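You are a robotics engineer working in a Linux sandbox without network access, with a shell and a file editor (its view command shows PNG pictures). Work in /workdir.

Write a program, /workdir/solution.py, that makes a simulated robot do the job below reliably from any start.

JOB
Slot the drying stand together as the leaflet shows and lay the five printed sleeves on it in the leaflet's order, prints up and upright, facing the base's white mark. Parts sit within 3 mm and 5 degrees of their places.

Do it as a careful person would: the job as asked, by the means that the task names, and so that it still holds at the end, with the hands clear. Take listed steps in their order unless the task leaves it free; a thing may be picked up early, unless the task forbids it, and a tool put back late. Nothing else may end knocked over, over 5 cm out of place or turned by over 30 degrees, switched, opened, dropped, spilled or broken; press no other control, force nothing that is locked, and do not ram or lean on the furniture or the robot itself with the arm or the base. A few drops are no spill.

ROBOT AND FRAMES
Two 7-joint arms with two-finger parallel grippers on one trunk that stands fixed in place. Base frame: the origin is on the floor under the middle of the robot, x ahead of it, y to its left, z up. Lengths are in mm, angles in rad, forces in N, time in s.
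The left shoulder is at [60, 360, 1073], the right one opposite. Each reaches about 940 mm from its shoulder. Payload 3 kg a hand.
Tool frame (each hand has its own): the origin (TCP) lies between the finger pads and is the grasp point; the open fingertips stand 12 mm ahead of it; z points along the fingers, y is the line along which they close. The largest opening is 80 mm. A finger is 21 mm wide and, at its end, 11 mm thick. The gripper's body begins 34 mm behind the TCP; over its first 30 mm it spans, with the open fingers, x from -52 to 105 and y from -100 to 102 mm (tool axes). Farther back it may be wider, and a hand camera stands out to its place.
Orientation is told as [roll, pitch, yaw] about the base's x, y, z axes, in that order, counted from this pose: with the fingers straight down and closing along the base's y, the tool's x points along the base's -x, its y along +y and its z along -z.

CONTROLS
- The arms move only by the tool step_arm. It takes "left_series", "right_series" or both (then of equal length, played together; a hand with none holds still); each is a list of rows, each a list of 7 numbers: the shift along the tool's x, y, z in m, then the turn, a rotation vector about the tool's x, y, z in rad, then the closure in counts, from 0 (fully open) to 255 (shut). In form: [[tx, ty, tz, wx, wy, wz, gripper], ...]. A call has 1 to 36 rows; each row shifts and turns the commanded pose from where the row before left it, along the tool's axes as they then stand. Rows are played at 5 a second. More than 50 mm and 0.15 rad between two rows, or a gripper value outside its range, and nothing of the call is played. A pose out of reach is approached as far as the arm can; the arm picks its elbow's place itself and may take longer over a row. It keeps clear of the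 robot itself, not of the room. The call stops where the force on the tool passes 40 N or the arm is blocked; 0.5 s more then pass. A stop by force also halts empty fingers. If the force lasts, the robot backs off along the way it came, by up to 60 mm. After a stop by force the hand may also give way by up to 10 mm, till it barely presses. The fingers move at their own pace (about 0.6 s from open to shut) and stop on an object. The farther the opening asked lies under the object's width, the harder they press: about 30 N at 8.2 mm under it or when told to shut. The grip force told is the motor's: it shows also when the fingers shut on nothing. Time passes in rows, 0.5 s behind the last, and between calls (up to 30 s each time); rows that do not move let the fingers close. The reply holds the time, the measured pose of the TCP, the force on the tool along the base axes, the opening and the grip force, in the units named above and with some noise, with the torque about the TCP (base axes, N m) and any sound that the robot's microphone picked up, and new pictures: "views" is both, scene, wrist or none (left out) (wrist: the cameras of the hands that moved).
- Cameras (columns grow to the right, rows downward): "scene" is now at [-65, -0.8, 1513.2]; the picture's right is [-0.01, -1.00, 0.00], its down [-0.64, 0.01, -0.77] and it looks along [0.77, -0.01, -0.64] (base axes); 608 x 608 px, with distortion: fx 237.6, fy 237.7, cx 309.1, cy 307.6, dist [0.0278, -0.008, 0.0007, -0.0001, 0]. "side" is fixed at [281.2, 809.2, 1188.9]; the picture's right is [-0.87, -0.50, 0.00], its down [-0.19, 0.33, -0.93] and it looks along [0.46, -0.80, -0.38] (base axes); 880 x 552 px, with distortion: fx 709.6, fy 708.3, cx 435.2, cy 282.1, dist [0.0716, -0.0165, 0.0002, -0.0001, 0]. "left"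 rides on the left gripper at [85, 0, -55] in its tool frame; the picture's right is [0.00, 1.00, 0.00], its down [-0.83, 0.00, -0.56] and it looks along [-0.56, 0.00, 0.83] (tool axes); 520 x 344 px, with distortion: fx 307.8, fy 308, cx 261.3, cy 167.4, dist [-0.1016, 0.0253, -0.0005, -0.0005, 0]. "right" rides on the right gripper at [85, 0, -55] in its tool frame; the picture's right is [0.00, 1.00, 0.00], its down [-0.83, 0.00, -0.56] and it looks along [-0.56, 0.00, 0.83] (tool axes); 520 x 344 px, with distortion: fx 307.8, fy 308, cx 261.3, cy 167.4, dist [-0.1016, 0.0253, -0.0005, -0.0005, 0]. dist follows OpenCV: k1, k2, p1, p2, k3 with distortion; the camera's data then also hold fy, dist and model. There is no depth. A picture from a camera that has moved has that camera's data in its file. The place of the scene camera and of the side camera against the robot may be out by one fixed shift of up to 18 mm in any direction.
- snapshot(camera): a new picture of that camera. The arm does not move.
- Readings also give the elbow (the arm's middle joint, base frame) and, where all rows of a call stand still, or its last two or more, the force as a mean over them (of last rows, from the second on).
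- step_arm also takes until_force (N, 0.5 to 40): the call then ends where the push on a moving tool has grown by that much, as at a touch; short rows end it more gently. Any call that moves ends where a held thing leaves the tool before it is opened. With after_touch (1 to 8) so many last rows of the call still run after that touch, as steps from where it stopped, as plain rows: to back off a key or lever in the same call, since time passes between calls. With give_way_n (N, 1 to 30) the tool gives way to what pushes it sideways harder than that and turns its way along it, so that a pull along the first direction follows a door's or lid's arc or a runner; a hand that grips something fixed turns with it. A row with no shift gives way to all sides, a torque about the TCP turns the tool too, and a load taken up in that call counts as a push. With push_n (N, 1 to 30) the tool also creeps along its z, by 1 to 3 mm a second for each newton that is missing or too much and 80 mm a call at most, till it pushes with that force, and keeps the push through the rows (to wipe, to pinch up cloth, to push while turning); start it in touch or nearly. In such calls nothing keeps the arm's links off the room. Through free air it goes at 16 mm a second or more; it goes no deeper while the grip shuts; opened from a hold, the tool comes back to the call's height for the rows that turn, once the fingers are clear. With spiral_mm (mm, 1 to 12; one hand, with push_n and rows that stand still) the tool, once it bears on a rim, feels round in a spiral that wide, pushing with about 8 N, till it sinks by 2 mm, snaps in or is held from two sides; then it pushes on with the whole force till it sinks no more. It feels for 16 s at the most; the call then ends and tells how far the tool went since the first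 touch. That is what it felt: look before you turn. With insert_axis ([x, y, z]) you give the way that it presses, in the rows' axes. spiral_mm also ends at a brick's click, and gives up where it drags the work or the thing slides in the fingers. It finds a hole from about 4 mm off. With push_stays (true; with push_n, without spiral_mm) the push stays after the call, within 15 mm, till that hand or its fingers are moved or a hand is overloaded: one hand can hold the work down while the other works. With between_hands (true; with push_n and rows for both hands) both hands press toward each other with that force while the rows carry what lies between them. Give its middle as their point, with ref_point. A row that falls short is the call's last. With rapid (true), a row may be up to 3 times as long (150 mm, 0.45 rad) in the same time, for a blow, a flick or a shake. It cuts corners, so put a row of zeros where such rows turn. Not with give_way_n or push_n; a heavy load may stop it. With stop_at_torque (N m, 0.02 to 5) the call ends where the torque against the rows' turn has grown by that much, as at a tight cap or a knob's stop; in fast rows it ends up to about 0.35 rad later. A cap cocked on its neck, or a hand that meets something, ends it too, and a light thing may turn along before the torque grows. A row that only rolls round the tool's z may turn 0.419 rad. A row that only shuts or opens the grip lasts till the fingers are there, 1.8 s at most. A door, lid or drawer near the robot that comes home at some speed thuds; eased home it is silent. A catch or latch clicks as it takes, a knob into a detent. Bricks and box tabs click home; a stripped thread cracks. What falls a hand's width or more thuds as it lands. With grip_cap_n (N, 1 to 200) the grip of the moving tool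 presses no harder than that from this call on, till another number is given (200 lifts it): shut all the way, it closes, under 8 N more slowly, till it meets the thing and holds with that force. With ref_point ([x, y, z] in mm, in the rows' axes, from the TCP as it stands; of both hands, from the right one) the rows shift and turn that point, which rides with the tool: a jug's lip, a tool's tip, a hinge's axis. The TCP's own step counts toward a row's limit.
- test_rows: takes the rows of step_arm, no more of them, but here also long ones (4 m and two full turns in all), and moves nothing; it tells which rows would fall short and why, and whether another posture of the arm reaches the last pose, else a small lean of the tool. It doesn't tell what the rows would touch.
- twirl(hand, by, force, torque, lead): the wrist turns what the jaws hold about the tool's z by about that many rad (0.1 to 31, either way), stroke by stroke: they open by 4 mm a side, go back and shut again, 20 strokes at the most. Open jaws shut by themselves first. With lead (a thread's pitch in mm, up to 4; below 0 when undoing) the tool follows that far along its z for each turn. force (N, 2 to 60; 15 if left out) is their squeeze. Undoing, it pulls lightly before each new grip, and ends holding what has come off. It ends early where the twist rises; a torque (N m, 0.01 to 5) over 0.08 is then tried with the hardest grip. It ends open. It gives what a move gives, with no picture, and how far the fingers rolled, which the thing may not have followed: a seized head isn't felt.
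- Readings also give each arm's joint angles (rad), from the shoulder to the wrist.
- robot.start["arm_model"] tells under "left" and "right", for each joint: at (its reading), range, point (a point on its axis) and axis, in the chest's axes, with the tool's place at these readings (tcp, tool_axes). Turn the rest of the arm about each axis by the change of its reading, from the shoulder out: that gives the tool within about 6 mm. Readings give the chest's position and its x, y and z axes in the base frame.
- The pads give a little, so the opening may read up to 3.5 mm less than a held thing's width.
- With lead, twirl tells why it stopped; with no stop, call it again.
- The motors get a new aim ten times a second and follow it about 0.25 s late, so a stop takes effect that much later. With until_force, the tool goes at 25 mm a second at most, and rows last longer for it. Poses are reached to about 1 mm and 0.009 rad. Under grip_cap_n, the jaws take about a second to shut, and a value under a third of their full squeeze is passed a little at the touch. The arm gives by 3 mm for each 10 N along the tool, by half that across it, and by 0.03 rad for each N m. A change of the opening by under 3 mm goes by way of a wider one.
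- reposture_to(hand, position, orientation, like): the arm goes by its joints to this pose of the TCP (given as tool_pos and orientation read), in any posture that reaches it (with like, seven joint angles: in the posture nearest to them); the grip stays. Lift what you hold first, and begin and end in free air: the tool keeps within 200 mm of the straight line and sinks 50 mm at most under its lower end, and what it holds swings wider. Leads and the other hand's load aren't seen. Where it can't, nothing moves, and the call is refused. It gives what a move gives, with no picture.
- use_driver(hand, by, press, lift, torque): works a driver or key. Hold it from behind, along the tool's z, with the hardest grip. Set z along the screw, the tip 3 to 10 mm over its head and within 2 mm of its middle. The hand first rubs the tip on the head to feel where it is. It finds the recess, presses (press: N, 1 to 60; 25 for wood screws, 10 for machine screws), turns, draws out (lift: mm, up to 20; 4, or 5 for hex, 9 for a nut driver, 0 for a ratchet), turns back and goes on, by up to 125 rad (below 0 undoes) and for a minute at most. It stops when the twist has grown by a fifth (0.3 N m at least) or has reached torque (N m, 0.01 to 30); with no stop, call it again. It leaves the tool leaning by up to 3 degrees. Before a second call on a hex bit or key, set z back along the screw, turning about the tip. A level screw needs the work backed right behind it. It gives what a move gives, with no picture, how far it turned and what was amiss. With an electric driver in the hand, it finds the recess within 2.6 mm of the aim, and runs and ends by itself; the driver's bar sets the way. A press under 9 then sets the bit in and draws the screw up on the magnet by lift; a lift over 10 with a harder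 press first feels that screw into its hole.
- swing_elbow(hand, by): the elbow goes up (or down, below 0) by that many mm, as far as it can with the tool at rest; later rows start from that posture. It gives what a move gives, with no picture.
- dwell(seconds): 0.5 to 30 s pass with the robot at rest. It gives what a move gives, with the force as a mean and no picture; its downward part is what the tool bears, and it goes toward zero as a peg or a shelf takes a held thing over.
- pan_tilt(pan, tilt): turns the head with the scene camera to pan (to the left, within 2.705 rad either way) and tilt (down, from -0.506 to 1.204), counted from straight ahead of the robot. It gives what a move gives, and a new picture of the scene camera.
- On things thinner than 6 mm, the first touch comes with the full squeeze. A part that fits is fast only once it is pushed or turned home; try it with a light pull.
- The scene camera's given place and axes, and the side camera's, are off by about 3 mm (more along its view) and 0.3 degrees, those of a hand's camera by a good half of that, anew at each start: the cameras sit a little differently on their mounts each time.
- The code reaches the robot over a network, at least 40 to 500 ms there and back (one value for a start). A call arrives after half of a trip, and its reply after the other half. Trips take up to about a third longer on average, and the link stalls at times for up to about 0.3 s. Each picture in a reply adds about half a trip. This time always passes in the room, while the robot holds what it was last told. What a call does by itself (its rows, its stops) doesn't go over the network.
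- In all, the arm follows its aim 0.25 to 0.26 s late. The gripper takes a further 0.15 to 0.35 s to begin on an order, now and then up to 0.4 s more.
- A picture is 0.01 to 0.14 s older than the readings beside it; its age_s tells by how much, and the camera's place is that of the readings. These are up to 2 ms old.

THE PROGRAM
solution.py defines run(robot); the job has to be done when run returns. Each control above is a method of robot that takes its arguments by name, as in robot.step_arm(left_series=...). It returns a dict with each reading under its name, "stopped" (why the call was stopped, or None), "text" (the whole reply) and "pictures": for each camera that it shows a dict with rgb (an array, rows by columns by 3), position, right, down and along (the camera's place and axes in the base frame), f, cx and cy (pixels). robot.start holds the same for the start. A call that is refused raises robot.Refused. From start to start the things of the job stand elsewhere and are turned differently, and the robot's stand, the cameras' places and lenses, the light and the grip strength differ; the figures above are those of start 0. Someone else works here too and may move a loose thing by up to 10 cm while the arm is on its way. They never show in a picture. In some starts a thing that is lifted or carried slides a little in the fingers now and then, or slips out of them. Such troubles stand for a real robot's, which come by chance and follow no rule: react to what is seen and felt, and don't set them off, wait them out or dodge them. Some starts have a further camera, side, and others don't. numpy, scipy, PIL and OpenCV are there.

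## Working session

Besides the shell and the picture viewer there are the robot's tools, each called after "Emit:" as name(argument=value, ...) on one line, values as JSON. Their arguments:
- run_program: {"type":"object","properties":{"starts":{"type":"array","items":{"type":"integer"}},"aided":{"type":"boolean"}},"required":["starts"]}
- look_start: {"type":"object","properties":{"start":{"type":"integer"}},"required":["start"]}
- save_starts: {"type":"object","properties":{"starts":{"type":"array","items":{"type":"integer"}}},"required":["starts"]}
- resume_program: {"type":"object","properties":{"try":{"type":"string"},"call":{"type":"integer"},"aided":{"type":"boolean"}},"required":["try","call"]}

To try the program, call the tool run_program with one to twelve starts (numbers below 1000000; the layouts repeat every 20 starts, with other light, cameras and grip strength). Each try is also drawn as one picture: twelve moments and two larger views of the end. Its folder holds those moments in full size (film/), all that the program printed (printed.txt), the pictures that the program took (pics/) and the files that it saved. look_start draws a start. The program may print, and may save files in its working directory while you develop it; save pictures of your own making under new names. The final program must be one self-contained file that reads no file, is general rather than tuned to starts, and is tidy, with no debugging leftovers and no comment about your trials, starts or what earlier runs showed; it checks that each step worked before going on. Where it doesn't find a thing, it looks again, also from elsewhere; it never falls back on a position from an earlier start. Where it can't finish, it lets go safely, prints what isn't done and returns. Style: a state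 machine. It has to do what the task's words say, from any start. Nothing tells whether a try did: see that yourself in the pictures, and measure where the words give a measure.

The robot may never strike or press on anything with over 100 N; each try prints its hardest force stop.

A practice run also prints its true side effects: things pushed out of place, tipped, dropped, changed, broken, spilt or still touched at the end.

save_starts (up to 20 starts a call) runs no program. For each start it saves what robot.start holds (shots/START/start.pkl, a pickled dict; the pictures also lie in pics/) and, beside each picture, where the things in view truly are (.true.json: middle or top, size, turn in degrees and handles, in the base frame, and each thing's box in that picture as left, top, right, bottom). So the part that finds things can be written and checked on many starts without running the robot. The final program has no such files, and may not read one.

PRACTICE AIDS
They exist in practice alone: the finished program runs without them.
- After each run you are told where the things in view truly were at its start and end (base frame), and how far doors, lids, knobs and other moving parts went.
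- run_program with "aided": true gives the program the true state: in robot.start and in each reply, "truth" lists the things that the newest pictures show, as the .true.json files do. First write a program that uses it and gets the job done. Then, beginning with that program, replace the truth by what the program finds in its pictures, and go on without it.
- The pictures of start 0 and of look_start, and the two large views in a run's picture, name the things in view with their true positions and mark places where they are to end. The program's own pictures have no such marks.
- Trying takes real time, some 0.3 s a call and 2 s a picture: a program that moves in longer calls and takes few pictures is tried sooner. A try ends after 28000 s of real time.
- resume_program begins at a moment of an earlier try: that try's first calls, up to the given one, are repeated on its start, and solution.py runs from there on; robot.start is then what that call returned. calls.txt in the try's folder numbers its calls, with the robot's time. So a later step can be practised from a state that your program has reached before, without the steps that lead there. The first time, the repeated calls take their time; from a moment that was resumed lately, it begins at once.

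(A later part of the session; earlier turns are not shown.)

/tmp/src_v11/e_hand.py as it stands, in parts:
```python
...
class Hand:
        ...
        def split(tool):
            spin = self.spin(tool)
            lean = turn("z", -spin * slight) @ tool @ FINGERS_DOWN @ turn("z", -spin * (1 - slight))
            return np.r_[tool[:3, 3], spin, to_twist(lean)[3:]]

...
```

Emit:
run_program(starts=[200,201,202,203,204,205,206,207,208,209])

```text
start 200: the program ran to its end; ended at 994 s after 533 calls; force stops 0; side effects: none; picture: runs/046_start200/film.png
truly, at the start (base frame, mm): stand base middle [730.0, -9.0, 753.0], turned -4.0 degrees; cross bearer middle [762.0, 274.0, 772.0], turned 0.0 degrees; cross bearer middle [762.0, 238.0, 772.0], turned 0.0 degrees; cross bearer middle [762.0, 202.0, 772.0], turned 0.0 degrees; toothed rail middle [762.0, 346.0, 776.0], turned 0.0 degrees; side guard middle [762.0, 418.0, 776.0], turned 0.0 degrees; toothed rail middle [762.0, 310.0, 776.0], turned 0.0 degrees; side guard middle [762.0, 382.0, 776.0], turned 0.0 degrees; orange printed sleeve middle [842.0, -330.0, 759.0], turned -93.0 degrees; green printed sleeve middle [639.0, -318.0, 759.0], turned -93.0 degrees; purple printed sleeve middle [910.0, -333.0, 759.0], turned -93.0 degrees; red printed sleeve middle [775.0, -326.0, 759.0], turned -93.0 degrees; blue printed sleeve middle [707.0, -322.0, 759.0], turned -93.0 degrees; slat board middle [762.0, 310.0, 749.0], turned -90.0 degrees; sleeve board middle [775.0, -326.0, 749.0], turned -93.0 degrees
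truly, at the end (base frame, mm): stand base middle [726.0, -9.0, 753.0], turned -3.0 degrees; cross bearer middle [720.0, -109.0, 779.0], turned -3.0 degrees; cross bearer middle [726.0, -9.0, 779.0], turned -3.0 degrees; cross bearer middle [731.0, 91.0, 779.0], turned -3.0 degrees; toothed rail middle [796.0, -13.0, 803.0], turned 87.0 degrees; side guard middle [858.0, -17.0, 803.0], turned -93.0 degrees; toothed rail middle [656.0, -5.0, 803.0], turned 87.0 degrees; side guard middle [593.0, -1.0, 803.0], turned -93.0 degrees; orange printed sleeve middle [720.0, -105.0, 821.0], turned -3.0 degrees; green printed sleeve middle [724.0, -56.0, 821.0], turned -3.0 degrees; purple printed sleeve middle [727.0, -6.0, 821.0], turned -3.0 degrees; red printed sleeve middle [729.0, 44.0, 821.0], turned -3.0 degrees; blue printed sleeve middle [732.0, 94.0, 821.0], turned -3.0 degrees
shove: the orange has to be moved
shove: the purple has to be moved
all done

start 201: the program ran to its end; ended at 728 s after 462 calls; force stops 1, the hardest at 40 N; side effects: none; picture: runs/046_start201/film.png
truly, at the start (base frame, mm): stand base middle [459.0, 39.0, 753.0], turned -91.0 degrees; cross bearer middle [462.0, 324.0, 772.0], turned 0.0 degrees; cross bearer middle [462.0, 288.0, 772.0], turned 0.0 degrees; cross bearer middle [462.0, 252.0, 772.0], turned 0.0 degrees; toothed rail middle [462.0, 396.0, 776.0], turned 0.0 degrees; side guard middle [462.0, 468.0, 776.0], turned 0.0 degrees; toothed rail middle [462.0, 360.0, 776.0], turned 0.0 degrees; side guard middle [462.0, 432.0, 776.0], turned 0.0 degrees; orange printed sleeve middle [528.0, -263.0, 759.0], turned -90.0 degrees; green printed sleeve middle [324.0, -263.0, 759.0],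 turned -90.0 degrees; purple printed sleeve middle [596.0, -263.0, 759.0], turned -90.0 degrees; red printed sleeve middle [460.0, -263.0, 759.0], turned -90.0 degrees; blue printed sleeve middle [392.0, -263.0, 759.0], turned -90.0 degrees; slat board middle [462.0, 360.0, 749.0], turned -90.0 degrees; sleeve board middle [460.0, -263.0, 749.0], turned -90.0 degrees; leaflet middle [798.0, 75.0, 873.0], turned -92.0 degrees
truly, at the end (base frame, mm): stand base middle [457.0, 39.0, 753.0], turned -92.0 degrees; cross bearer middle [357.0, 42.0, 779.0], turned -92.0 degrees; cross bearer middle [457.0, 40.0, 779.0], turned -92.0 degrees; cross bearer middle [557.0, 37.0, 779.0], turned -92.0 degrees; toothed rail middle [455.0, -31.0, 803.0], turned -2.0 degrees; side guard middle [453.0, -93.0, 803.0], turned -2.0 degrees; toothed rail middle [459.0, 109.0, 803.0], turned -2.0 degrees; side guard middle [461.0, 172.0, 803.0], turned -2.0 degrees; orange printed sleeve middle [361.0, 41.0, 821.0], turned -92.0 degrees; green printed sleeve middle [410.0, 39.0, 821.0], turned -92.0 degrees; purple printed sleeve middle [460.0, 39.0, 821.0], turned -92.0 degrees; red printed sleeve middle [510.0, 37.0, 821.0], turned -92.0 degrees; blue printed sleeve middle [560.0, 36.0, 821.0], turned -92.0 degrees; slat board middle [462.0, 360.0, 749.0], turned -90.0 degrees; sleeve board middle [460.0, -263.0, 749.0], turned -90.0 degrees
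carry: the green has left the fingers
all done

start 202: the program ran to its end; ended at 680 s after 420 calls; force stops 0; side effects: none; picture: runs/046_start202/film.png
truly, at the start (base frame, mm): stand base middle [503.0, 105.0, 753.0], turned -90.0 degrees; cross bearer middle [522.0, 374.0, 772.0], turned -2.0 degrees; cross bearer middle [520.0, 338.0, 772.0], turned -2.0 degrees; cross bearer middle [519.0, 302.0, 772.0], turned -2.0 degrees; toothed rail middle [525.0, 445.0, 776.0], turned -2.0 degrees; side guard middle [527.0, 517.0, 776.0], turned -2.0 degrees; toothed rail middle [523.0, 409.0, 776.0], turned -2.0 degrees; side guard middle [526.0, 481.0, 776.0], turned -2.0 degrees; orange printed sleeve middle [600.0, -210.0, 759.0], turned -95.0 degrees; green printed sleeve middle [397.0, -193.0, 759.0], turned -95.0 degrees; purple printed sleeve middle [668.0, -216.0, 759.0], turned -95.0 degrees; red printed sleeve middle [532.0, -205.0, 759.0], turned -95.0 degrees; blue printed sleeve middle [465.0, -199.0, 759.0], turned -95.0 degrees; sleeve board middle [532.0, -205.0, 749.0], turned -95.0 degrees; slat board middle [523.0, 409.0, 749.0], turned -92.0 degrees; leaflet middle [840.0, 80.0, 873.0], turned -88.0 degrees
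truly, at the end (base frame, mm): stand base middle [502.0, 104.0, 753.0], turned -90.0 degrees; cross bearer middle [402.0, 105.0, 779.0], turned -90.0 degrees; cross bearer middle [502.0, 105.0, 779.0], turned -90.0 degrees; cross bearer middle [602.0, 105.0, 779.0], turned -90.0 degrees; toothed rail middle [502.0, 35.0, 803.0], turned 0.0 degrees; side guard middle [501.0, -28.0, 803.0], turned 0.0 degrees; toothed rail middle [503.0, 174.0, 803.0], turned 0.0 degrees; side guard middle [503.0, 237.0, 803.0], turned 0.0 degrees; orange printed sleeve middle [406.0, 103.0, 821.0], turned -90.0 degrees; green printed sleeve middle [456.0, 103.0, 821.0], turned -90.0 degrees; purple printed sleeve middle [506.0, 104.0, 821.0], turned -90.0 degrees; red printed sleeve middle [556.0, 103.0, 821.0], turned -90.0 degrees; blue printed sleeve middle [606.0, 103.0, 821.0], turned -90.0 degrees; slat board middle [523.0, 409.0, 749.0], turned -92.0 degrees; sleeve board middle [532.0, -205.0, 749.0], turned -95.0 degrees
all done

start 203: the program ran to its end; ended at 695 s after 435 calls; force stops 0; side effects: none; picture: runs/046_start203/film.png
truly, at the start (base frame, mm): stand base middle [598.0, -50.0, 753.0], turned -91.0 degrees; cross bearer middle [621.0, 224.0, 772.0], turned 0.0 degrees; cross bearer middle [621.0, 188.0, 772.0], turned 0.0 degrees; cross bearer middle [620.0, 152.0, 772.0], turned 0.0 degrees; toothed rail middle [621.0, 296.0, 776.0], turned 0.0 degrees; side guard middle [621.0, 368.0, 776.0], turned 0.0 degrees; toothed rail middle [621.0, 260.0, 776.0], turned 0.0 degrees; side guard middle [621.0, 332.0, 776.0], turned 0.0 degrees; orange printed sleeve middle [682.0, -378.0, 759.0], turned -87.0 degrees; green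 printed sleeve middle [478.0, -390.0, 759.0], turned -87.0 degrees; purple printed sleeve middle [750.0, -375.0, 759.0], turned -87.0 degrees; red printed sleeve middle [614.0, -382.0, 759.0], turned -87.0 degrees; blue printed sleeve middle [546.0, -386.0, 759.0], turned -87.0 degrees; slat board middle [621.0, 260.0, 749.0], turned -90.0 degrees; sleeve board middle [614.0, -382.0, 749.0], turned -87.0 degrees; leaflet middle [928.0, -23.0, 873.0], turned -92.0 degrees
truly, at the end (base frame, mm): stand base middle [598.0, -50.0, 753.0], turned -91.0 degrees; cross bearer middle [498.0, -49.0, 779.0], turned -91.0 degrees; cross bearer middle [598.0, -51.0, 779.0], turned -91.0 degrees; cross bearer middle [698.0, -52.0, 779.0], turned -91.0 degrees; toothed rail middle [597.0, -121.0, 803.0], turned -1.0 degrees; side guard middle [596.0, -184.0, 803.0], turned -1.0 degrees; toothed rail middle [599.0, 19.0, 803.0], turned -1.0 degrees; side guard middle [600.0, 82.0, 803.0], turned -1.0 degrees; orange printed sleeve middle [501.0, -50.0, 821.0], turned -91.0 degrees; green printed sleeve middle [551.0, -52.0, 821.0], turned -91.0 degrees; purple printed sleeve middle [601.0, -52.0, 821.0], turned -91.0 degrees; red printed sleeve middle [651.0, -52.0, 821.0], turned -91.0 degrees; blue printed sleeve middle [701.0, -53.0, 821.0], turned -91.0 degrees; sleeve board middle [614.0, -382.0, 749.0], turned -87.0 degrees
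all done

start 204: the program ran to its end; ended at 711 s after 438 calls; force stops 0; side effects: none; picture: runs/046_start204/film.png
truly, at the start (base frame, mm): stand base middle [671.0, 104.0, 753.0], turned -88.0 degrees; cross bearer middle [677.0, 369.0, 772.0], turned 0.0 degrees; cross bearer middle [677.0, 333.0, 772.0], turned 0.0 degrees; cross bearer middle [677.0, 297.0, 772.0], turned 0.0 degrees; toothed rail middle [676.0, 441.0, 776.0], turned 0.0 degrees; side guard middle [676.0, 512.0, 776.0], turned 0.0 degrees; toothed rail middle [676.0, 405.0, 776.0], turned 0.0 degrees; side guard middle [676.0, 476.0, 776.0], turned 0.0 degrees; orange printed sleeve middle [725.0, -235.0, 759.0], turned -90.0 degrees; green printed sleeve middle [521.0, -235.0, 759.0], turned -90.0 degrees; purple printed sleeve middle [793.0, -235.0, 759.0], turned -90.0 degrees; red printed sleeve middle [657.0, -235.0, 759.0], turned -90.0 degrees; blue printed sleeve middle [589.0, -235.0, 759.0], turned -90.0 degrees; slat board middle [676.0, 405.0, 749.0], turned -90.0 degrees; sleeve board middle [657.0, -235.0, 749.0], turned -90.0 degrees
truly, at the end (base frame, mm): stand base middle [671.0, 104.0, 753.0], turned -88.0 degrees; cross bearer middle [571.0, 99.0, 779.0], turned -87.0 degrees; cross bearer middle [671.0, 103.0, 779.0], turned -87.0 degrees; cross bearer middle [771.0, 108.0, 779.0], turned -87.0 degrees; toothed rail middle [674.0, 33.0, 803.0], turned 3.0 degrees; side guard middle [677.0, -29.0, 803.0], turned 3.0 degrees; toothed rail middle [668.0, 173.0, 803.0], turned 2.0 degrees; side guard middle [665.0, 236.0, 803.0], turned 2.0 degrees; orange printed sleeve middle [574.0, 98.0, 821.0], turned -87.0 degrees; green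 printed sleeve middle [624.0, 100.0, 821.0], turned -87.0 degrees; purple printed sleeve middle [674.0, 104.0, 821.0], turned -87.0 degrees; red printed sleeve middle [724.0, 104.0, 821.0], turned -87.0 degrees; blue printed sleeve middle [774.0, 107.0, 821.0], turned -87.0 degrees
all done

start 205: the program ran to its end; ended at 670 s after 449 calls; force stops 0; side effects: none; picture: runs/046_start205/film.png
truly, at the start (base frame, mm): stand base middle [486.0, 113.0, 753.0], turned -90.0 degrees; cross bearer middle [462.0, 374.0, 772.0], turned 0.0 degrees; cross bearer middle [462.0, 338.0, 772.0], turned 0.0 degrees; cross bearer middle [462.0, 302.0, 772.0], turned 0.0 degrees; toothed rail middle [462.0, 446.0, 776.0], turned 0.0 degrees; side guard middle [462.0, 518.0, 776.0], turned 0.0 degrees; toothed rail middle [462.0, 410.0, 776.0], turned 0.0 degrees; side guard middle [462.0, 482.0, 776.0], turned 0.0 degrees; orange printed sleeve middle [537.0, -221.0, 759.0], turned -88.0 degrees; green printed sleeve middle [333.0, -228.0, 759.0], turned -88.0 degrees; purple printed sleeve middle [605.0, -218.0, 759.0], turned -88.0 degrees; red printed sleeve middle [469.0, -223.0, 759.0], turned -88.0 degrees; blue printed sleeve middle [401.0, -226.0, 759.0], turned -88.0 degrees; slat board middle [462.0, 410.0, 749.0], turned -90.0 degrees; sleeve board middle [469.0, -223.0, 749.0], turned -88.0 degrees; green t-shirt middle [498.0, 737.0, 766.0]
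truly, at the end (base frame, mm): stand base middle [486.0, 113.0, 753.0], turned -90.0 degrees; cross bearer middle [386.0, 112.0, 779.0], turned -90.0 degrees; cross bearer middle [486.0, 112.0, 779.0], turned -90.0 degrees; cross bearer middle [586.0, 113.0, 779.0], turned -90.0 degrees; toothed rail middle [486.0, 42.0, 803.0], turned 0.0 degrees; side guard middle [486.0, -21.0, 803.0], turned 0.0 degrees; toothed rail middle [486.0, 182.0, 803.0], turned 0.0 degrees; side guard middle [486.0, 245.0, 803.0], turned 0.0 degrees; orange printed sleeve middle [390.0, 111.0, 821.0], turned -90.0 degrees; green printed sleeve middle [440.0, 110.0, 821.0], turned -90.0 degrees; purple printed sleeve middle [490.0, 111.0, 821.0], turned -90.0 degrees; red printed sleeve middle [540.0, 112.0, 821.0], turned -90.0 degrees; blue printed sleeve middle [590.0, 112.0, 821.0], turned -90.0 degrees; slat board middle [462.0, 410.0, 749.0], turned -90.0 degrees; sleeve board middle [469.0, -223.0, 749.0], turned -88.0 degrees
all done

start 206: the program ran to its end; ended at 825 s after 431 calls; force stops 0; side effects: none; picture: runs/046_start206/film.png
truly, at the start (base frame, mm): stand base middle [687.0, -1.0, 753.0], turned -92.0 degrees; cross bearer middle [672.0, 277.0, 772.0], turned 3.0 degrees; cross bearer middle [674.0, 241.0, 772.0], turned 3.0 degrees; cross bearer middle [676.0, 205.0, 772.0], turned 3.0 degrees; toothed rail middle [667.0, 349.0, 776.0], turned 3.0 degrees; side guard middle [663.0, 421.0, 776.0], turned 3.0 degrees; toothed rail middle [669.0, 313.0, 776.0], turned 3.0 degrees; side guard middle [665.0, 385.0, 776.0], turned 3.0 degrees; orange printed sleeve middle [722.0, -339.0, 759.0], turned -92.0 degrees; green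 printed sleeve middle [518.0, -333.0, 759.0], turned -92.0 degrees; purple printed sleeve middle [790.0, -341.0, 759.0], turned -92.0 degrees; red printed sleeve middle [654.0, -337.0, 759.0], turned -92.0 degrees; blue printed sleeve middle [586.0, -335.0, 759.0], turned -92.0 degrees; sleeve board middle [654.0, -337.0, 749.0], turned -92.0 degrees; slat board middle [669.0, 313.0, 749.0], turned -87.0 degrees
truly, at the end (base frame, mm): stand base middle [687.0, -1.0, 753.0], turned -92.0 degrees; cross bearer middle [587.0, 3.0, 779.0], turned -92.0 degrees; cross bearer middle [687.0, -2.0, 779.0], turned -92.0 degrees; cross bearer middle [787.0, -6.0, 779.0], turned -93.0 degrees; toothed rail middle [684.0, -71.0, 803.0], turned -2.0 degrees; side guard middle [681.0, -135.0, 803.0], turned 178.0 degrees; toothed rail middle [690.0, 69.0, 803.0], turned -2.0 degrees; side guard middle [693.0, 131.0, 803.0], turned -2.0 degrees; orange printed sleeve middle [591.0, 1.0, 821.0], turned -93.0 degrees; green printed sleeve middle [641.0, -1.0, 821.0], turned -93.0 degrees; purple printed sleeve middle [690.0, -3.0, 821.0], turned -93.0 degrees; red printed sleeve middle [740.0, -5.0, 821.0], turned -93.0 degrees; blue printed sleeve middle [790.0, -7.0, 821.0], turned -93.0 degrees
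all done

start 207: the program ran to its end; ended at 738 s after 426 calls; force stops 0; side effects: none; picture: runs/046_start207/film.png
truly, at the start (base frame, mm): stand base middle [589.0, -63.0, 753.0], turned -91.0 degrees; cross bearer middle [578.0, 227.0, 772.0], turned 1.0 degrees; cross bearer middle [579.0, 191.0, 772.0], turned 1.0 degrees; cross bearer middle [579.0, 155.0, 772.0], turned 1.0 degrees; toothed rail middle [577.0, 299.0, 776.0], turned 1.0 degrees; side guard middle [576.0, 370.0, 776.0], turned 1.0 degrees; toothed rail middle [578.0, 263.0, 776.0], turned 1.0 degrees; side guard middle [577.0, 335.0, 776.0], turned 1.0 degrees; orange printed sleeve middle [632.0, -363.0, 759.0], turned -89.0 degrees; green printed sleeve middle [428.0, -365.0, 759.0], turned -89.0 degrees; purple printed sleeve middle [700.0, -362.0, 759.0], turned -89.0 degrees; red printed sleeve middle [564.0, -364.0, 759.0], turned -89.0 degrees; blue printed sleeve middle [496.0, -365.0, 759.0], turned -89.0 degrees; sleeve board middle [564.0, -364.0, 749.0], turned -89.0 degrees; slat board middle [578.0, 263.0, 749.0], turned -89.0 degrees; leaflet middle [911.0, -31.0, 873.0], turned -85.0 degrees
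truly, at the end (base frame, mm): stand base middle [589.0, -63.0, 753.0], turned -91.0 degrees; cross bearer middle [489.0, -62.0, 779.0], turned -91.0 degrees; cross bearer middle [589.0, -63.0, 779.0], turned -91.0 degrees; cross bearer middle [689.0, -65.0, 779.0], turned -91.0 degrees; toothed rail middle [588.0, -134.0, 803.0], turned -1.0 degrees; side guard middle [587.0, -196.0, 803.0], turned -1.0 degrees; toothed rail middle [591.0, 6.0, 803.0], turned -1.0 degrees; side guard middle [591.0, 69.0, 803.0], turned -1.0 degrees; orange printed sleeve middle [493.0, -62.0, 821.0], turned -91.0 degrees; green printed sleeve middle [543.0, -63.0, 821.0], turned -91.0 degrees; purple printed sleeve middle [593.0, -63.0, 821.0], turned -91.0 degrees; red printed sleeve middle [643.0, -66.0, 821.0], turned -91.0 degrees; blue printed sleeve middle [693.0, -66.0, 821.0], turned -91.0 degrees; sleeve board middle [564.0, -364.0, 749.0], turned -89.0 degrees; slat board middle [578.0, 262.0, 749.0], turned -89.0 degrees
all done

start 208: the program ran to its end; ended at 1049 s after 538 calls; force stops 0; side effects: none; picture: runs/046_start208/film.png
truly, at the start (base frame, mm): stand base middle [564.0, -60.0, 753.0], turned -93.0 degrees; cross bearer middle [562.0, 224.0, 772.0], turned 0.0 degrees; cross bearer middle [562.0, 188.0, 772.0], turned 0.0 degrees; cross bearer middle [562.0, 152.0, 772.0], turned 0.0 degrees; toothed rail middle [562.0, 296.0, 776.0], turned 0.0 degrees; side guard middle [562.0, 368.0, 776.0], turned 0.0 degrees; toothed rail middle [562.0, 260.0, 776.0], turned 0.0 degrees; side guard middle [562.0, 332.0, 776.0], turned 0.0 degrees; orange printed sleeve middle [654.0, -372.0, 759.0], turned -92.0 degrees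; green printed sleeve middle [451.0, -364.0, 759.0], turned -92.0 degrees; purple printed sleeve middle [722.0, -374.0, 759.0], turned -92.0 degrees; red printed sleeve middle [587.0, -369.0, 759.0], turned -92.0 degrees; blue printed sleeve middle [519.0, -366.0, 759.0], turned -92.0 degrees; slat board middle [562.0, 260.0, 749.0], turned -90.0 degrees; sleeve board middle [587.0, -369.0, 749.0], turned -92.0 degrees; leaflet middle [913.0, -23.0, 873.0], turned -90.0 degrees
truly, at the end (base frame, mm): stand base middle [563.0, -60.0, 753.0], turned -93.0 degrees; cross bearer middle [464.0, -55.0, 779.0], turned -92.0 degrees; cross bearer middle [564.0, -59.0, 779.0], turned -92.0 degrees; cross bearer middle [663.0, -64.0, 779.0], turned 88.0 degrees; toothed rail middle [560.0, -129.0, 803.0], turned -2.0 degrees; side guard middle [558.0, -192.0, 803.0], turned -3.0 degrees; toothed rail middle [566.0, 11.0, 803.0], turned -3.0 degrees; side guard middle [569.0, 73.0, 803.0], turned -3.0 degrees; orange printed sleeve middle [467.0, -56.0, 821.0], turned -92.0 degrees; green printed sleeve middle [517.0, -58.0, 821.0], turned -92.0 degrees; purple printed sleeve middle [567.0, -61.0, 821.0], turned -92.0 degrees; red printed sleeve middle [617.0, -63.0, 821.0], turned -92.0 degrees; blue printed sleeve middle [667.0, -65.0, 821.0], turned -92.0 degrees; sleeve board middle [587.0, -369.0, 749.0], turned -92.0 degrees; slat board middle [562.0, 260.0, 749.0], turned -90.0 degrees
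carry: the bearer has left the fingers
pick: the fingers have met something beside the bearer
seat: the rail does not go in
all done

start 209: the program ran to its end; ended at 784 s after 418 calls; force stops 0; side effects: none; picture: runs/046_start209/film.png
truly, at the start (base frame, mm): stand base middle [497.0, -46.0, 753.0], turned -86.0 degrees; cross bearer middle [512.0, 224.0, 772.0], turned 0.0 degrees; cross bearer middle [512.0, 188.0, 772.0], turned 0.0 degrees; cross bearer middle [512.0, 152.0, 772.0], turned 0.0 degrees; toothed rail middle [512.0, 296.0, 776.0], turned 0.0 degrees; side guard middle [512.0, 368.0, 776.0], turned 0.0 degrees; toothed rail middle [512.0, 260.0, 776.0], turned 0.0 degrees; side guard middle [512.0, 332.0, 776.0], turned 0.0 degrees; orange printed sleeve middle [592.0, -386.0, 759.0], turned -92.0 degrees; green printed sleeve middle [388.0, -378.0, 759.0], turned -92.0 degrees; purple printed sleeve middle [660.0, -389.0, 759.0], turned -92.0 degrees; red printed sleeve middle [524.0, -384.0, 759.0], turned -92.0 degrees; blue printed sleeve middle [456.0, -381.0, 759.0], turned -92.0 degrees; sleeve board middle [524.0, -384.0, 749.0], turned -92.0 degrees; leaflet middle [824.0, -37.0, 873.0], turned -87.0 degrees; slat board middle [512.0, 260.0, 749.0], turned -90.0 degrees
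truly, at the end (base frame, mm): stand base middle [497.0, -46.0, 753.0], turned -86.0 degrees; cross bearer middle [397.0, -53.0, 779.0], turned -86.0 degrees; cross bearer middle [497.0, -46.0, 779.0], turned -86.0 degrees; cross bearer middle [597.0, -38.0, 779.0], turned -86.0 degrees; toothed rail middle [502.0, -116.0, 803.0], turned 4.0 degrees; side guard middle [506.0, -178.0, 803.0], turned 4.0 degrees; toothed rail middle [492.0, 24.0, 803.0], turned 4.0 degrees; side guard middle [488.0, 87.0, 803.0], turned 4.0 degrees; orange printed sleeve middle [401.0, -53.0, 821.0], turned -86.0 degrees; green printed sleeve middle [451.0, -49.0, 821.0], turned -86.0 degrees; purple printed sleeve middle [500.0, -45.0, 821.0], turned -86.0 degrees; red printed sleeve middle [550.0, -43.0, 821.0], turned -86.0 degrees; blue printed sleeve middle [600.0, -39.0, 821.0], turned -86.0 degrees; sleeve board middle [524.0, -384.0, 749.0], turned -92.0 degrees; slat board middle [512.0, 260.0, 749.0], turned -90.0 degrees; green t-shirt middle [548.0, 588.0, 766.0]
all done
```

```bash
cd /workdir; ls runs/046_start201; cat runs/046_start201/printed.txt | cut -c1-300 | head; grep -n -i "stop" runs/046_start201/calls.txt | grep -v "changed by as much" | cut -c1-400 | head; sed -n 1,4p runs/046_start201/calls.txt | cut -c1-300
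```

```text
calls.txt
film
film.png
pics
printed.txt
solution.py
carry: the green has left the fingers
all done
1 1.8 s step_arm
2 4.3 s step_arm
3 5.6 s pan_tilt
4 8.6 s test_rows
```

View /workdir/runs/046_start201/film.png

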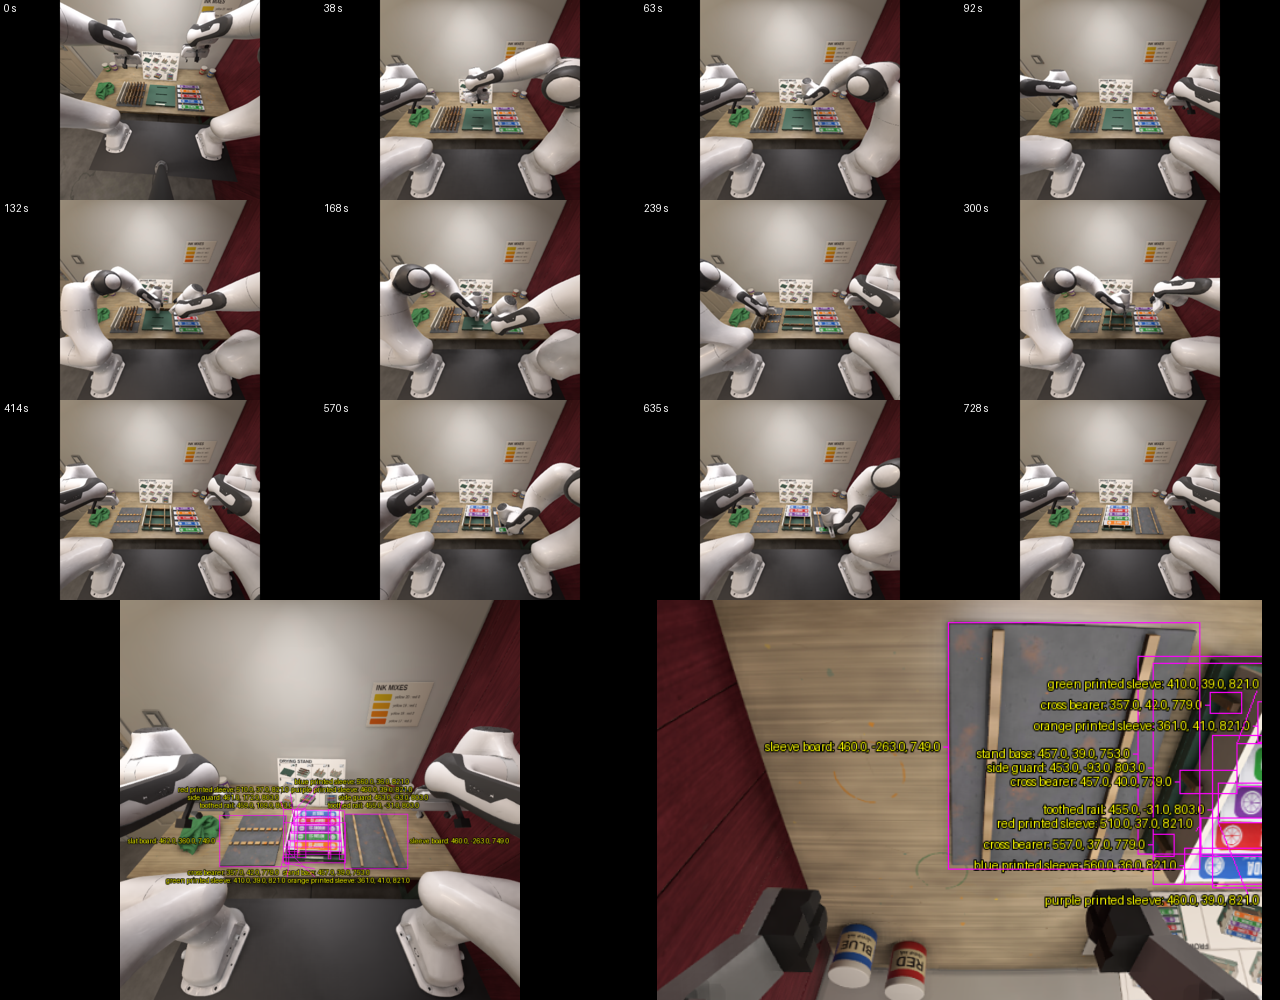

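```bash
cd /workdir && cat > /tmp/meas.py <<'E'
import numpy as np,sys
from scipy.optimize import least_squares
def check(name,base,b,r,g,s):
    # b,r,g,s: lists of (x,y,yaw); sleeves orange..blue. Base yaw is rounded to 1 degree, so it is refined within +-0.5
    best=None
    for d in np.linspace(-.5,.5,11):
        a=np.radians(base[2]+d); R=np.array([[np.cos(a),np.sin(a)],[-np.sin(a),np.cos(a)]])
        loc=lambda p:R@(np.array(p[:2])-base[:2])
        e=[min(np.linalg.norm(loc(p)-q) for q in [(0,-100),(0,0),(0,100)]) for p in b]
        e+=[min(np.linalg.norm(loc(p)-q) for q in [(70,0),(-70,0)]) for p in r]
        e+=[min(np.linalg.norm(loc(p)-q) for q in [(133,0),(-133,0)]) for p in g]
        e+=[np.linalg.norm(loc(p)-(0,3+50*k)) for k,p in zip(range(-2,3),s)]
        if best is None or sum(e[:7])<sum(best[:7]): best=e
    w=lambda x,m:abs((x+m/2)%m-m/2)
    t=[w(p[2]-base[2],180) for p in b]+[w(p[2]-base[2]-90,360) for p in r]+[w(p[2]-base[2]-90,180) for p in g]+[w(p[2]-base[2],360) for p in s]
    print(name,'slats %.1f mm, sleeves %.1f mm, turn %.0f deg'%(max(best[:7]),max(best[7:]),max(t)))
for line in open(sys.argv[1]):
    v=[float(x) for x in line.split()]; P=np.reshape(v[1:],(-1,3))
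    check(int(v[0]),P[0],P[1:4],P[[4,6]],P[[5,7]],P[8:])
E
cat > /tmp/e046.txt <<'E'
200 726 -9 -3 720 -109 -3 726 -9 -3 731 91 -3 796 -13 87 858 -17 -93 656 -5 87 593 -1 -93 720 -105 -3 724 -56 -3 727 -6 -3 729 44 -3 732 94 -3
201 457 39 -92 357 42 -92 457 40 -92 557 37 -92 455 -31 -2 453 -93 -2 459 109 -2 461 172 -2 361 41 -92 410 39 -92 460 39 -92 510 37 -92 560 36 -92
202 502 104 -90 402 105 -90 502 105 -90 602 105 -90 502 35 0 501 -28 0 503 174 0 503 237 0 406 103 -90 456 103 -90 506 104 -90 556 103 -90 606 103 -90
203 598 -50 -91 498 -49 -91 598 -51 -91 698 -52 -91 597 -121 -1 596 -184 -1 599 19 -1 600 82 -1 501 -50 -91 551 -52 -91 601 -52 -91 651 -52 -91 701 -53 -91
204 671 104 -88 571 99 -87 671 103 -87 771 108 -87 674 33 3 677 -29 3 668 173 2 665 236 2 574 98 -87 624 100 -87 674 104 -87 724 104 -87 774 107 -87
205 486 113 -90 386 112 -90 486 112 -90 586 113 -90 486 42 0 486 -21 0 486 182 0 486 245 0 390 111 -90 440 110 -90 490 111 -90 540 112 -90 590 112 -90
206 687 -1 -92 587 3 -92 687 -2 -92 787 -6 -93 684 -71 -2 681 -135 178 690 69 -2 693 131 -2 591 1 -93 641 -1 -93 690 -3 -93 740 -5 -93 790 -7 -93
207 589 -63 -91 489 -62 -91 589 -63 -91 689 -65 -91 588 -134 -1 587 -196 -1 591 6 -1 591 69 -1 493 -62 -91 543 -63 -91 593 -63 -91 643 -66 -91 693 -66 -91
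208 563 -60 -93 464 -55 -92 564 -59 -92 663 -64 88 560 -129 -2 558 -192 -3 566 11 -3 569 73 -3 467 -56 -92 517 -58 -92 567 -61 -92 617 -63 -92 667 -65 -92
209 497 -46 -86 397 -53 -86 497 -46 -86 597 -38 -86 502 -116 4 506 -178 4 492 24 4 488 87 4 401 -53 -86 451 -49 -86 500 -45 -86 550 -43 -86 600 -39 -86
E
python3 /tmp/meas.py /tmp/e046.txt
python3 - <<'E'
import glob,cv2,numpy as np
tiles=[]
for s in range(200,210):
    fs=sorted(glob.glob(f'/workdir/runs/046_start{s}/pics/*_left.png')+glob.glob(f'/workdir/runs/046_start{s}/pics/*_right.png'),key=lambda f:int(f.split('/')[-1].split('_')[0]))
    im=cv2.imread(fs[-1]); cv2.putText(im,str(s),(5,335),0,0.9,(0,255,255),2); tiles.append(im)
tiles+= [np.zeros_like(tiles[0])]*2
cv2.imwrite('/tmp/end046.jpg',np.vstack([np.hstack(tiles[i:i+3]) for i in range(0,12,3)]))
E
```

```text
200 slats 0.9 mm, sleeves 0.9 mm, turn 0 deg
201 slats 1.0 mm, sleeves 1.4 mm, turn 0 deg
202 slats 1.7 mm, sleeves 2.0 mm, turn 0 deg
203 slats 1.0 mm, sleeves 2.7 mm, turn 0 deg
204 slats 1.1 mm, sleeves 2.3 mm, turn 1 deg
205 slats 1.0 mm, sleeves 3.2 mm, turn 0 deg
206 slats 1.1 mm, sleeves 2.4 mm, turn 1 deg
207 slats 1.3 mm, sleeves 2.4 mm, turn 0 deg
208 slats 1.4 mm, sleeves 1.3 mm, turn 1 deg
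209 slats 1.1 mm, sleeves 0.9 mm, turn 0 deg
```

View /tmp/end046.jpg

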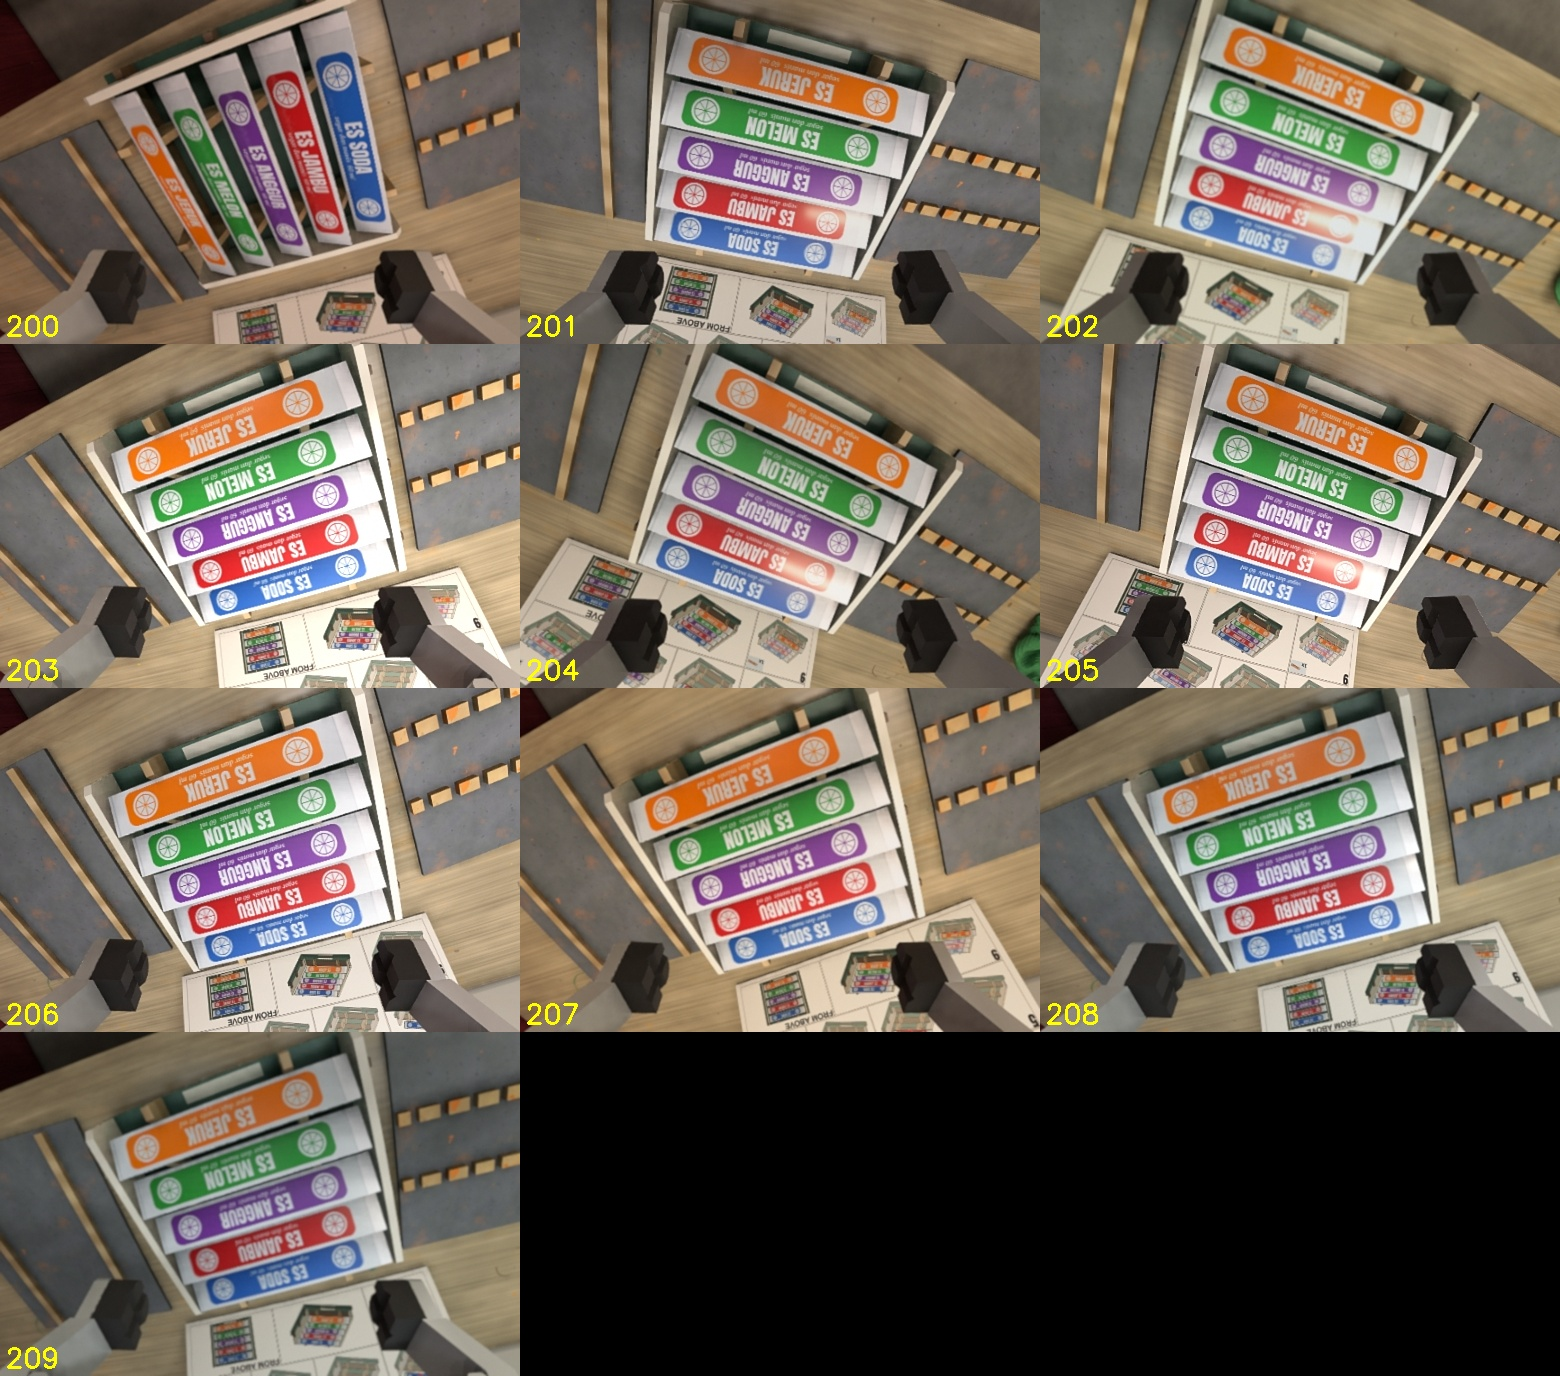

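```bash
cd /workdir && sed -n 60,131p src/z_debug.py | cut -c1-260; ls -d runs/0[34]* | tr '\n' ' '; grep -n "check \(blue\|red\|purple\|green\|orange\)\|review\|truth" runs/040_*/log.txt | cut -c1-200 | head -40
```

```text
        b = job.bench; n = len(b.fixed); r = s.mrng
        if (n, state) in s.moved: return
        s.moved.add((n, state))
        if r.random() > s.MOVE * (1 if state is State.PICK else 0.3): return
        a = r.uniform(0, 7); d = r.uniform(15, 100); c = job.part.middle if state is State.PICK else b.base.middle
        M = shift(d * np.cos(a), d * np.sin(a)) @ shift(*c) @ turn('z', r.uniform(-0.3, 0.3)) @ shift(*-c)
        if state is State.CARRY: kind = 'stand'; b.move_stand(M @ b.base.pose)
        else:
            kind = r.choice(['one', 'all'])
            for p in b.loose:
                if p is job.part or (kind == 'all' and (p.shape is SLEEVE) == (job.part.shape is SLEEVE)): p.pose = M @ p.pose
        s.say('MOVER', kind, job.part.name, round(d), round(np.degrees(a)), round(np.degrees(heading(M))))
    def dump(s, tag, views, part=None, spot=None):
        if not s.f: return
        import pickle
        b = s.job.bench; P = lambda bodies: [(x.name, x.pose) for x in bodies]
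        pics = [({k: v for k, v in w.picture.items() if k != 'rgb'}, cv2.imencode('.png', np.uint8(w.picture['rgb']))[1], [h.mount for h in b.hands].index(w.mount), P(w.blockers)) for w in views]
        pickle.dump(dict(pics=pics, readings={k: v for k, v in b.hands[0].readings.items() if k != 'pictures'}, base=b.base.pose, leaflet=b.leaflet.pose, fixed=P(b.fixed), loose=P(b.loose),
                         hands=[(h.mount.bias, h.mount.seat, h.hold, h.span, h.width, h.load is not None) for h in b.hands], part=part and (part.name, part.pose), spot=spot, truth=s.true), open(f'd{s.calls:04d}_{tag}.pkl', 'wb'))
    def note(s, truth):
        s.true = truth
        for t in truth:
            old = s.seen.setdefault(t['name'], [])
            if old and s.calls > 40 and min(np.linalg.norm(np.array(t['centre']) - c) for c in old) > 2.5: s.say('  NEW', s.calls, t['name'], t['centre'], t.get('yaw'), t.get('tilt'))
            old.append(np.array(t['centre']))
    def say(s, *a):
        if s.f: print('  ', *a, file=s.f)
        else: print('  ', *a)
    def ps(s, P): return f"({P[0,3]:.1f},{P[1,3]:.1f},{P[2,3]:.1f}|{np.degrees(heading(P)):.1f},{np.degrees(np.arccos(np.clip(P[2,2],-1,1))):.1f})"
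    def tw(s, P): t = to_twist(P); return f"[{t[0]:.2f} {t[1]:.2f} {t[2]:.2f}|{np.degrees(t[3]):.2f} {np.degrees(t[4]):.2f} {np.degrees(t[5]):.2f}]"
    def state(s, job, state):
        import time
        s.job = job; s.now = state
        if s.SLATS_ONLY: job.places = job.places[:7]
        if state is State.CARRY: s.fresh = True
        if s.BACK and state is State.ALIGN and job.route.place and len(job.bench.fixed) in s.BACK and len(job.bench.fixed) not in s.backed:
            s.backed.append(len(job.bench.fixed)); job.route = job.route._replace(grip=job.route.grip._replace(held=job.route.grip.held @ turn('y', 0.3))); s.say('FORCED BACK')
        if s.MOVE and state in (State.PICK, State.CARRY): s.mover(job, state)
        print(f"{state.name} {job.step[0].name if job.step else ''} call={s.calls} t={s.last['t']} wall={time.time()-s.t0:.0f}", file=s.f)
    def played(s, hand, poses, options, reply):
        T = hand.tool; e = T[:3, 3] - poses[-1][:3, 3]; r = np.degrees(Rotation.from_matrix(T[:3, :3] @ poses[-1][:3, :3].T).as_rotvec())
        s.say(f"  #{s.calls} {hand.name} n={len(poses)-1} to {poses[-1][:3,3].round(1)} err {e.round(1)} {r.round(2)} F{reply[hand.name+'_force']} open {hand.opening} g{reply[hand.name+'_gripper_force']}", options or '', reply['stopped'] or '', reply['text'][:
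    verbose = False
    def edge(s, edge, scores, poses):
        if s.verbose and len(scores): s.say('edge', edge.round().tolist(), len(scores), round(scores.max(), 2), s.ps(poses[scores.argmax()]))
    def truth(s, tag, body):
        c = body.middle
        near = sorted(s.true, key=lambda t: np.linalg.norm(np.array(t['centre']) - c))[:1]
        for t in near: s.say('truth', tag, t['name'], t['centre'], t['yaw'], t.get('tilt'), 'mine', c.round(1), s.ps(body.pose))
    def save(s, tag, im):
        s.n += 1
        cv2.imwrite(f'd{s.calls:04d}_{tag}.jpg', im[..., ::-1], [cv2.IMWRITE_JPEG_QUALITY, 88])
    def page(s, page, score, order):
        s.say('page', score, order); s.save('page', cv2.resize(page.clip(0, 255).astype(np.uint8), None, fx=3, fy=3))
    def show(s, tag, views, bodies, others=()):
        ims = []; scale = 1.5
        for view in views:
            im = cv2.resize((255 * (view.rgb / 255) ** 0.8).astype(np.uint8), None, fx=scale, fy=scale, interpolation=cv2.INTER_CUBIC)
            for b in bodies:
                idx, tr = visible_edges(view, b, [o for o in list(bodies) + list(others) if o.shape is not b.shape or apart(o.pose, b.pose)[0] > 8])
                if not len(idx): continue
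                px, n = edge_pixels(view, b, idx); off, st = nearest_edges(view, px, n, 2)
                for p, o, q, t in zip(px, off, st, tr):
                    c = (0, 255, 0) if abs(o) < 0.9 and q > view.faint else (255, 0, 0) if q > view.faint else (0, 80, 255)
                    cv2.circle(im, tuple(int(v) for v in np.round(((p + .5) * scale - .5) * 8)), 9 if t > .5 else 4, c, -1, cv2.LINE_AA, 3)
            ims.append(im[::-1, ::-1] if view.size[0] == 520 else im)
        if ims:
            if len(ims) > 2: ims += [ims[0] * 0] * (len(ims) % 2); s.save(tag, np.vstack([np.hstack(ims[i:i + 2]) for i in range(0, len(ims), 2)]))
            else: s.save(tag, np.hstack(ims))


debug = Debug()
runs/031_start151 runs/031_start161 runs/031_start162 runs/031_start163 runs/031_start164 runs/031_start165 runs/031_start166 runs/031_start167 runs/031_start168 runs/031_start178 runs/032_start169 runs/032_start170 runs/032_start171 runs/032_start172 runs/032_start173 runs/032_start174 runs/032_start175 runs/032_start176 runs/032_start177 runs/032_start179 runs/032_start180 runs/033_start180 runs/036_start161 runs/036_start162 runs/036_start163 runs/036_start164 runs/036_start178 runs/036_start180 runs/037_start162 runs/037_start163 runs/037_start164 runs/037_start166 runs/037_start167 runs/037_start171 runs/038_start160 runs/038_start161 runs/038_start165 runs/038_start168 runs/038_start169 runs/038_start172 runs/038_start174 runs/038_start178 runs/039_start162 runs/039_start170 runs/039_start171 runs/039_start173 runs/039_start175 runs/039_start176 runs/039_start177 runs/040_start175 runs/041_start160 runs/041_start161 runs/041_start163 runs/041_start164 runs/041_start166 runs/041_start167 runs/041_start175 runs/041_start179 runs/042_start160 runs/042_start161 runs/042_start164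 runs/043_start164 runs/043_start181 runs/043_start182 runs/043_start183 runs/043_start184 runs/043_start185 runs/043_start186 runs/043_start187 runs/044_start160 runs/044_start183 runs/044_start186 runs/044_start187 runs/044_start188 runs/044_start189 runs/044_start190 runs/044_start191 runs/045_start160 runs/045_start189 runs/045_start192 runs/045_start193 runs/045_start194 runs/045_start195 runs/045_start196 runs/045_start197 runs/046_start200 runs/046_start201 runs/046_start202 runs/046_start203 runs/046_start204 runs/046_start205 runs/046_start206 runs/046_start207 runs/046_start208 runs/046_start209 
```

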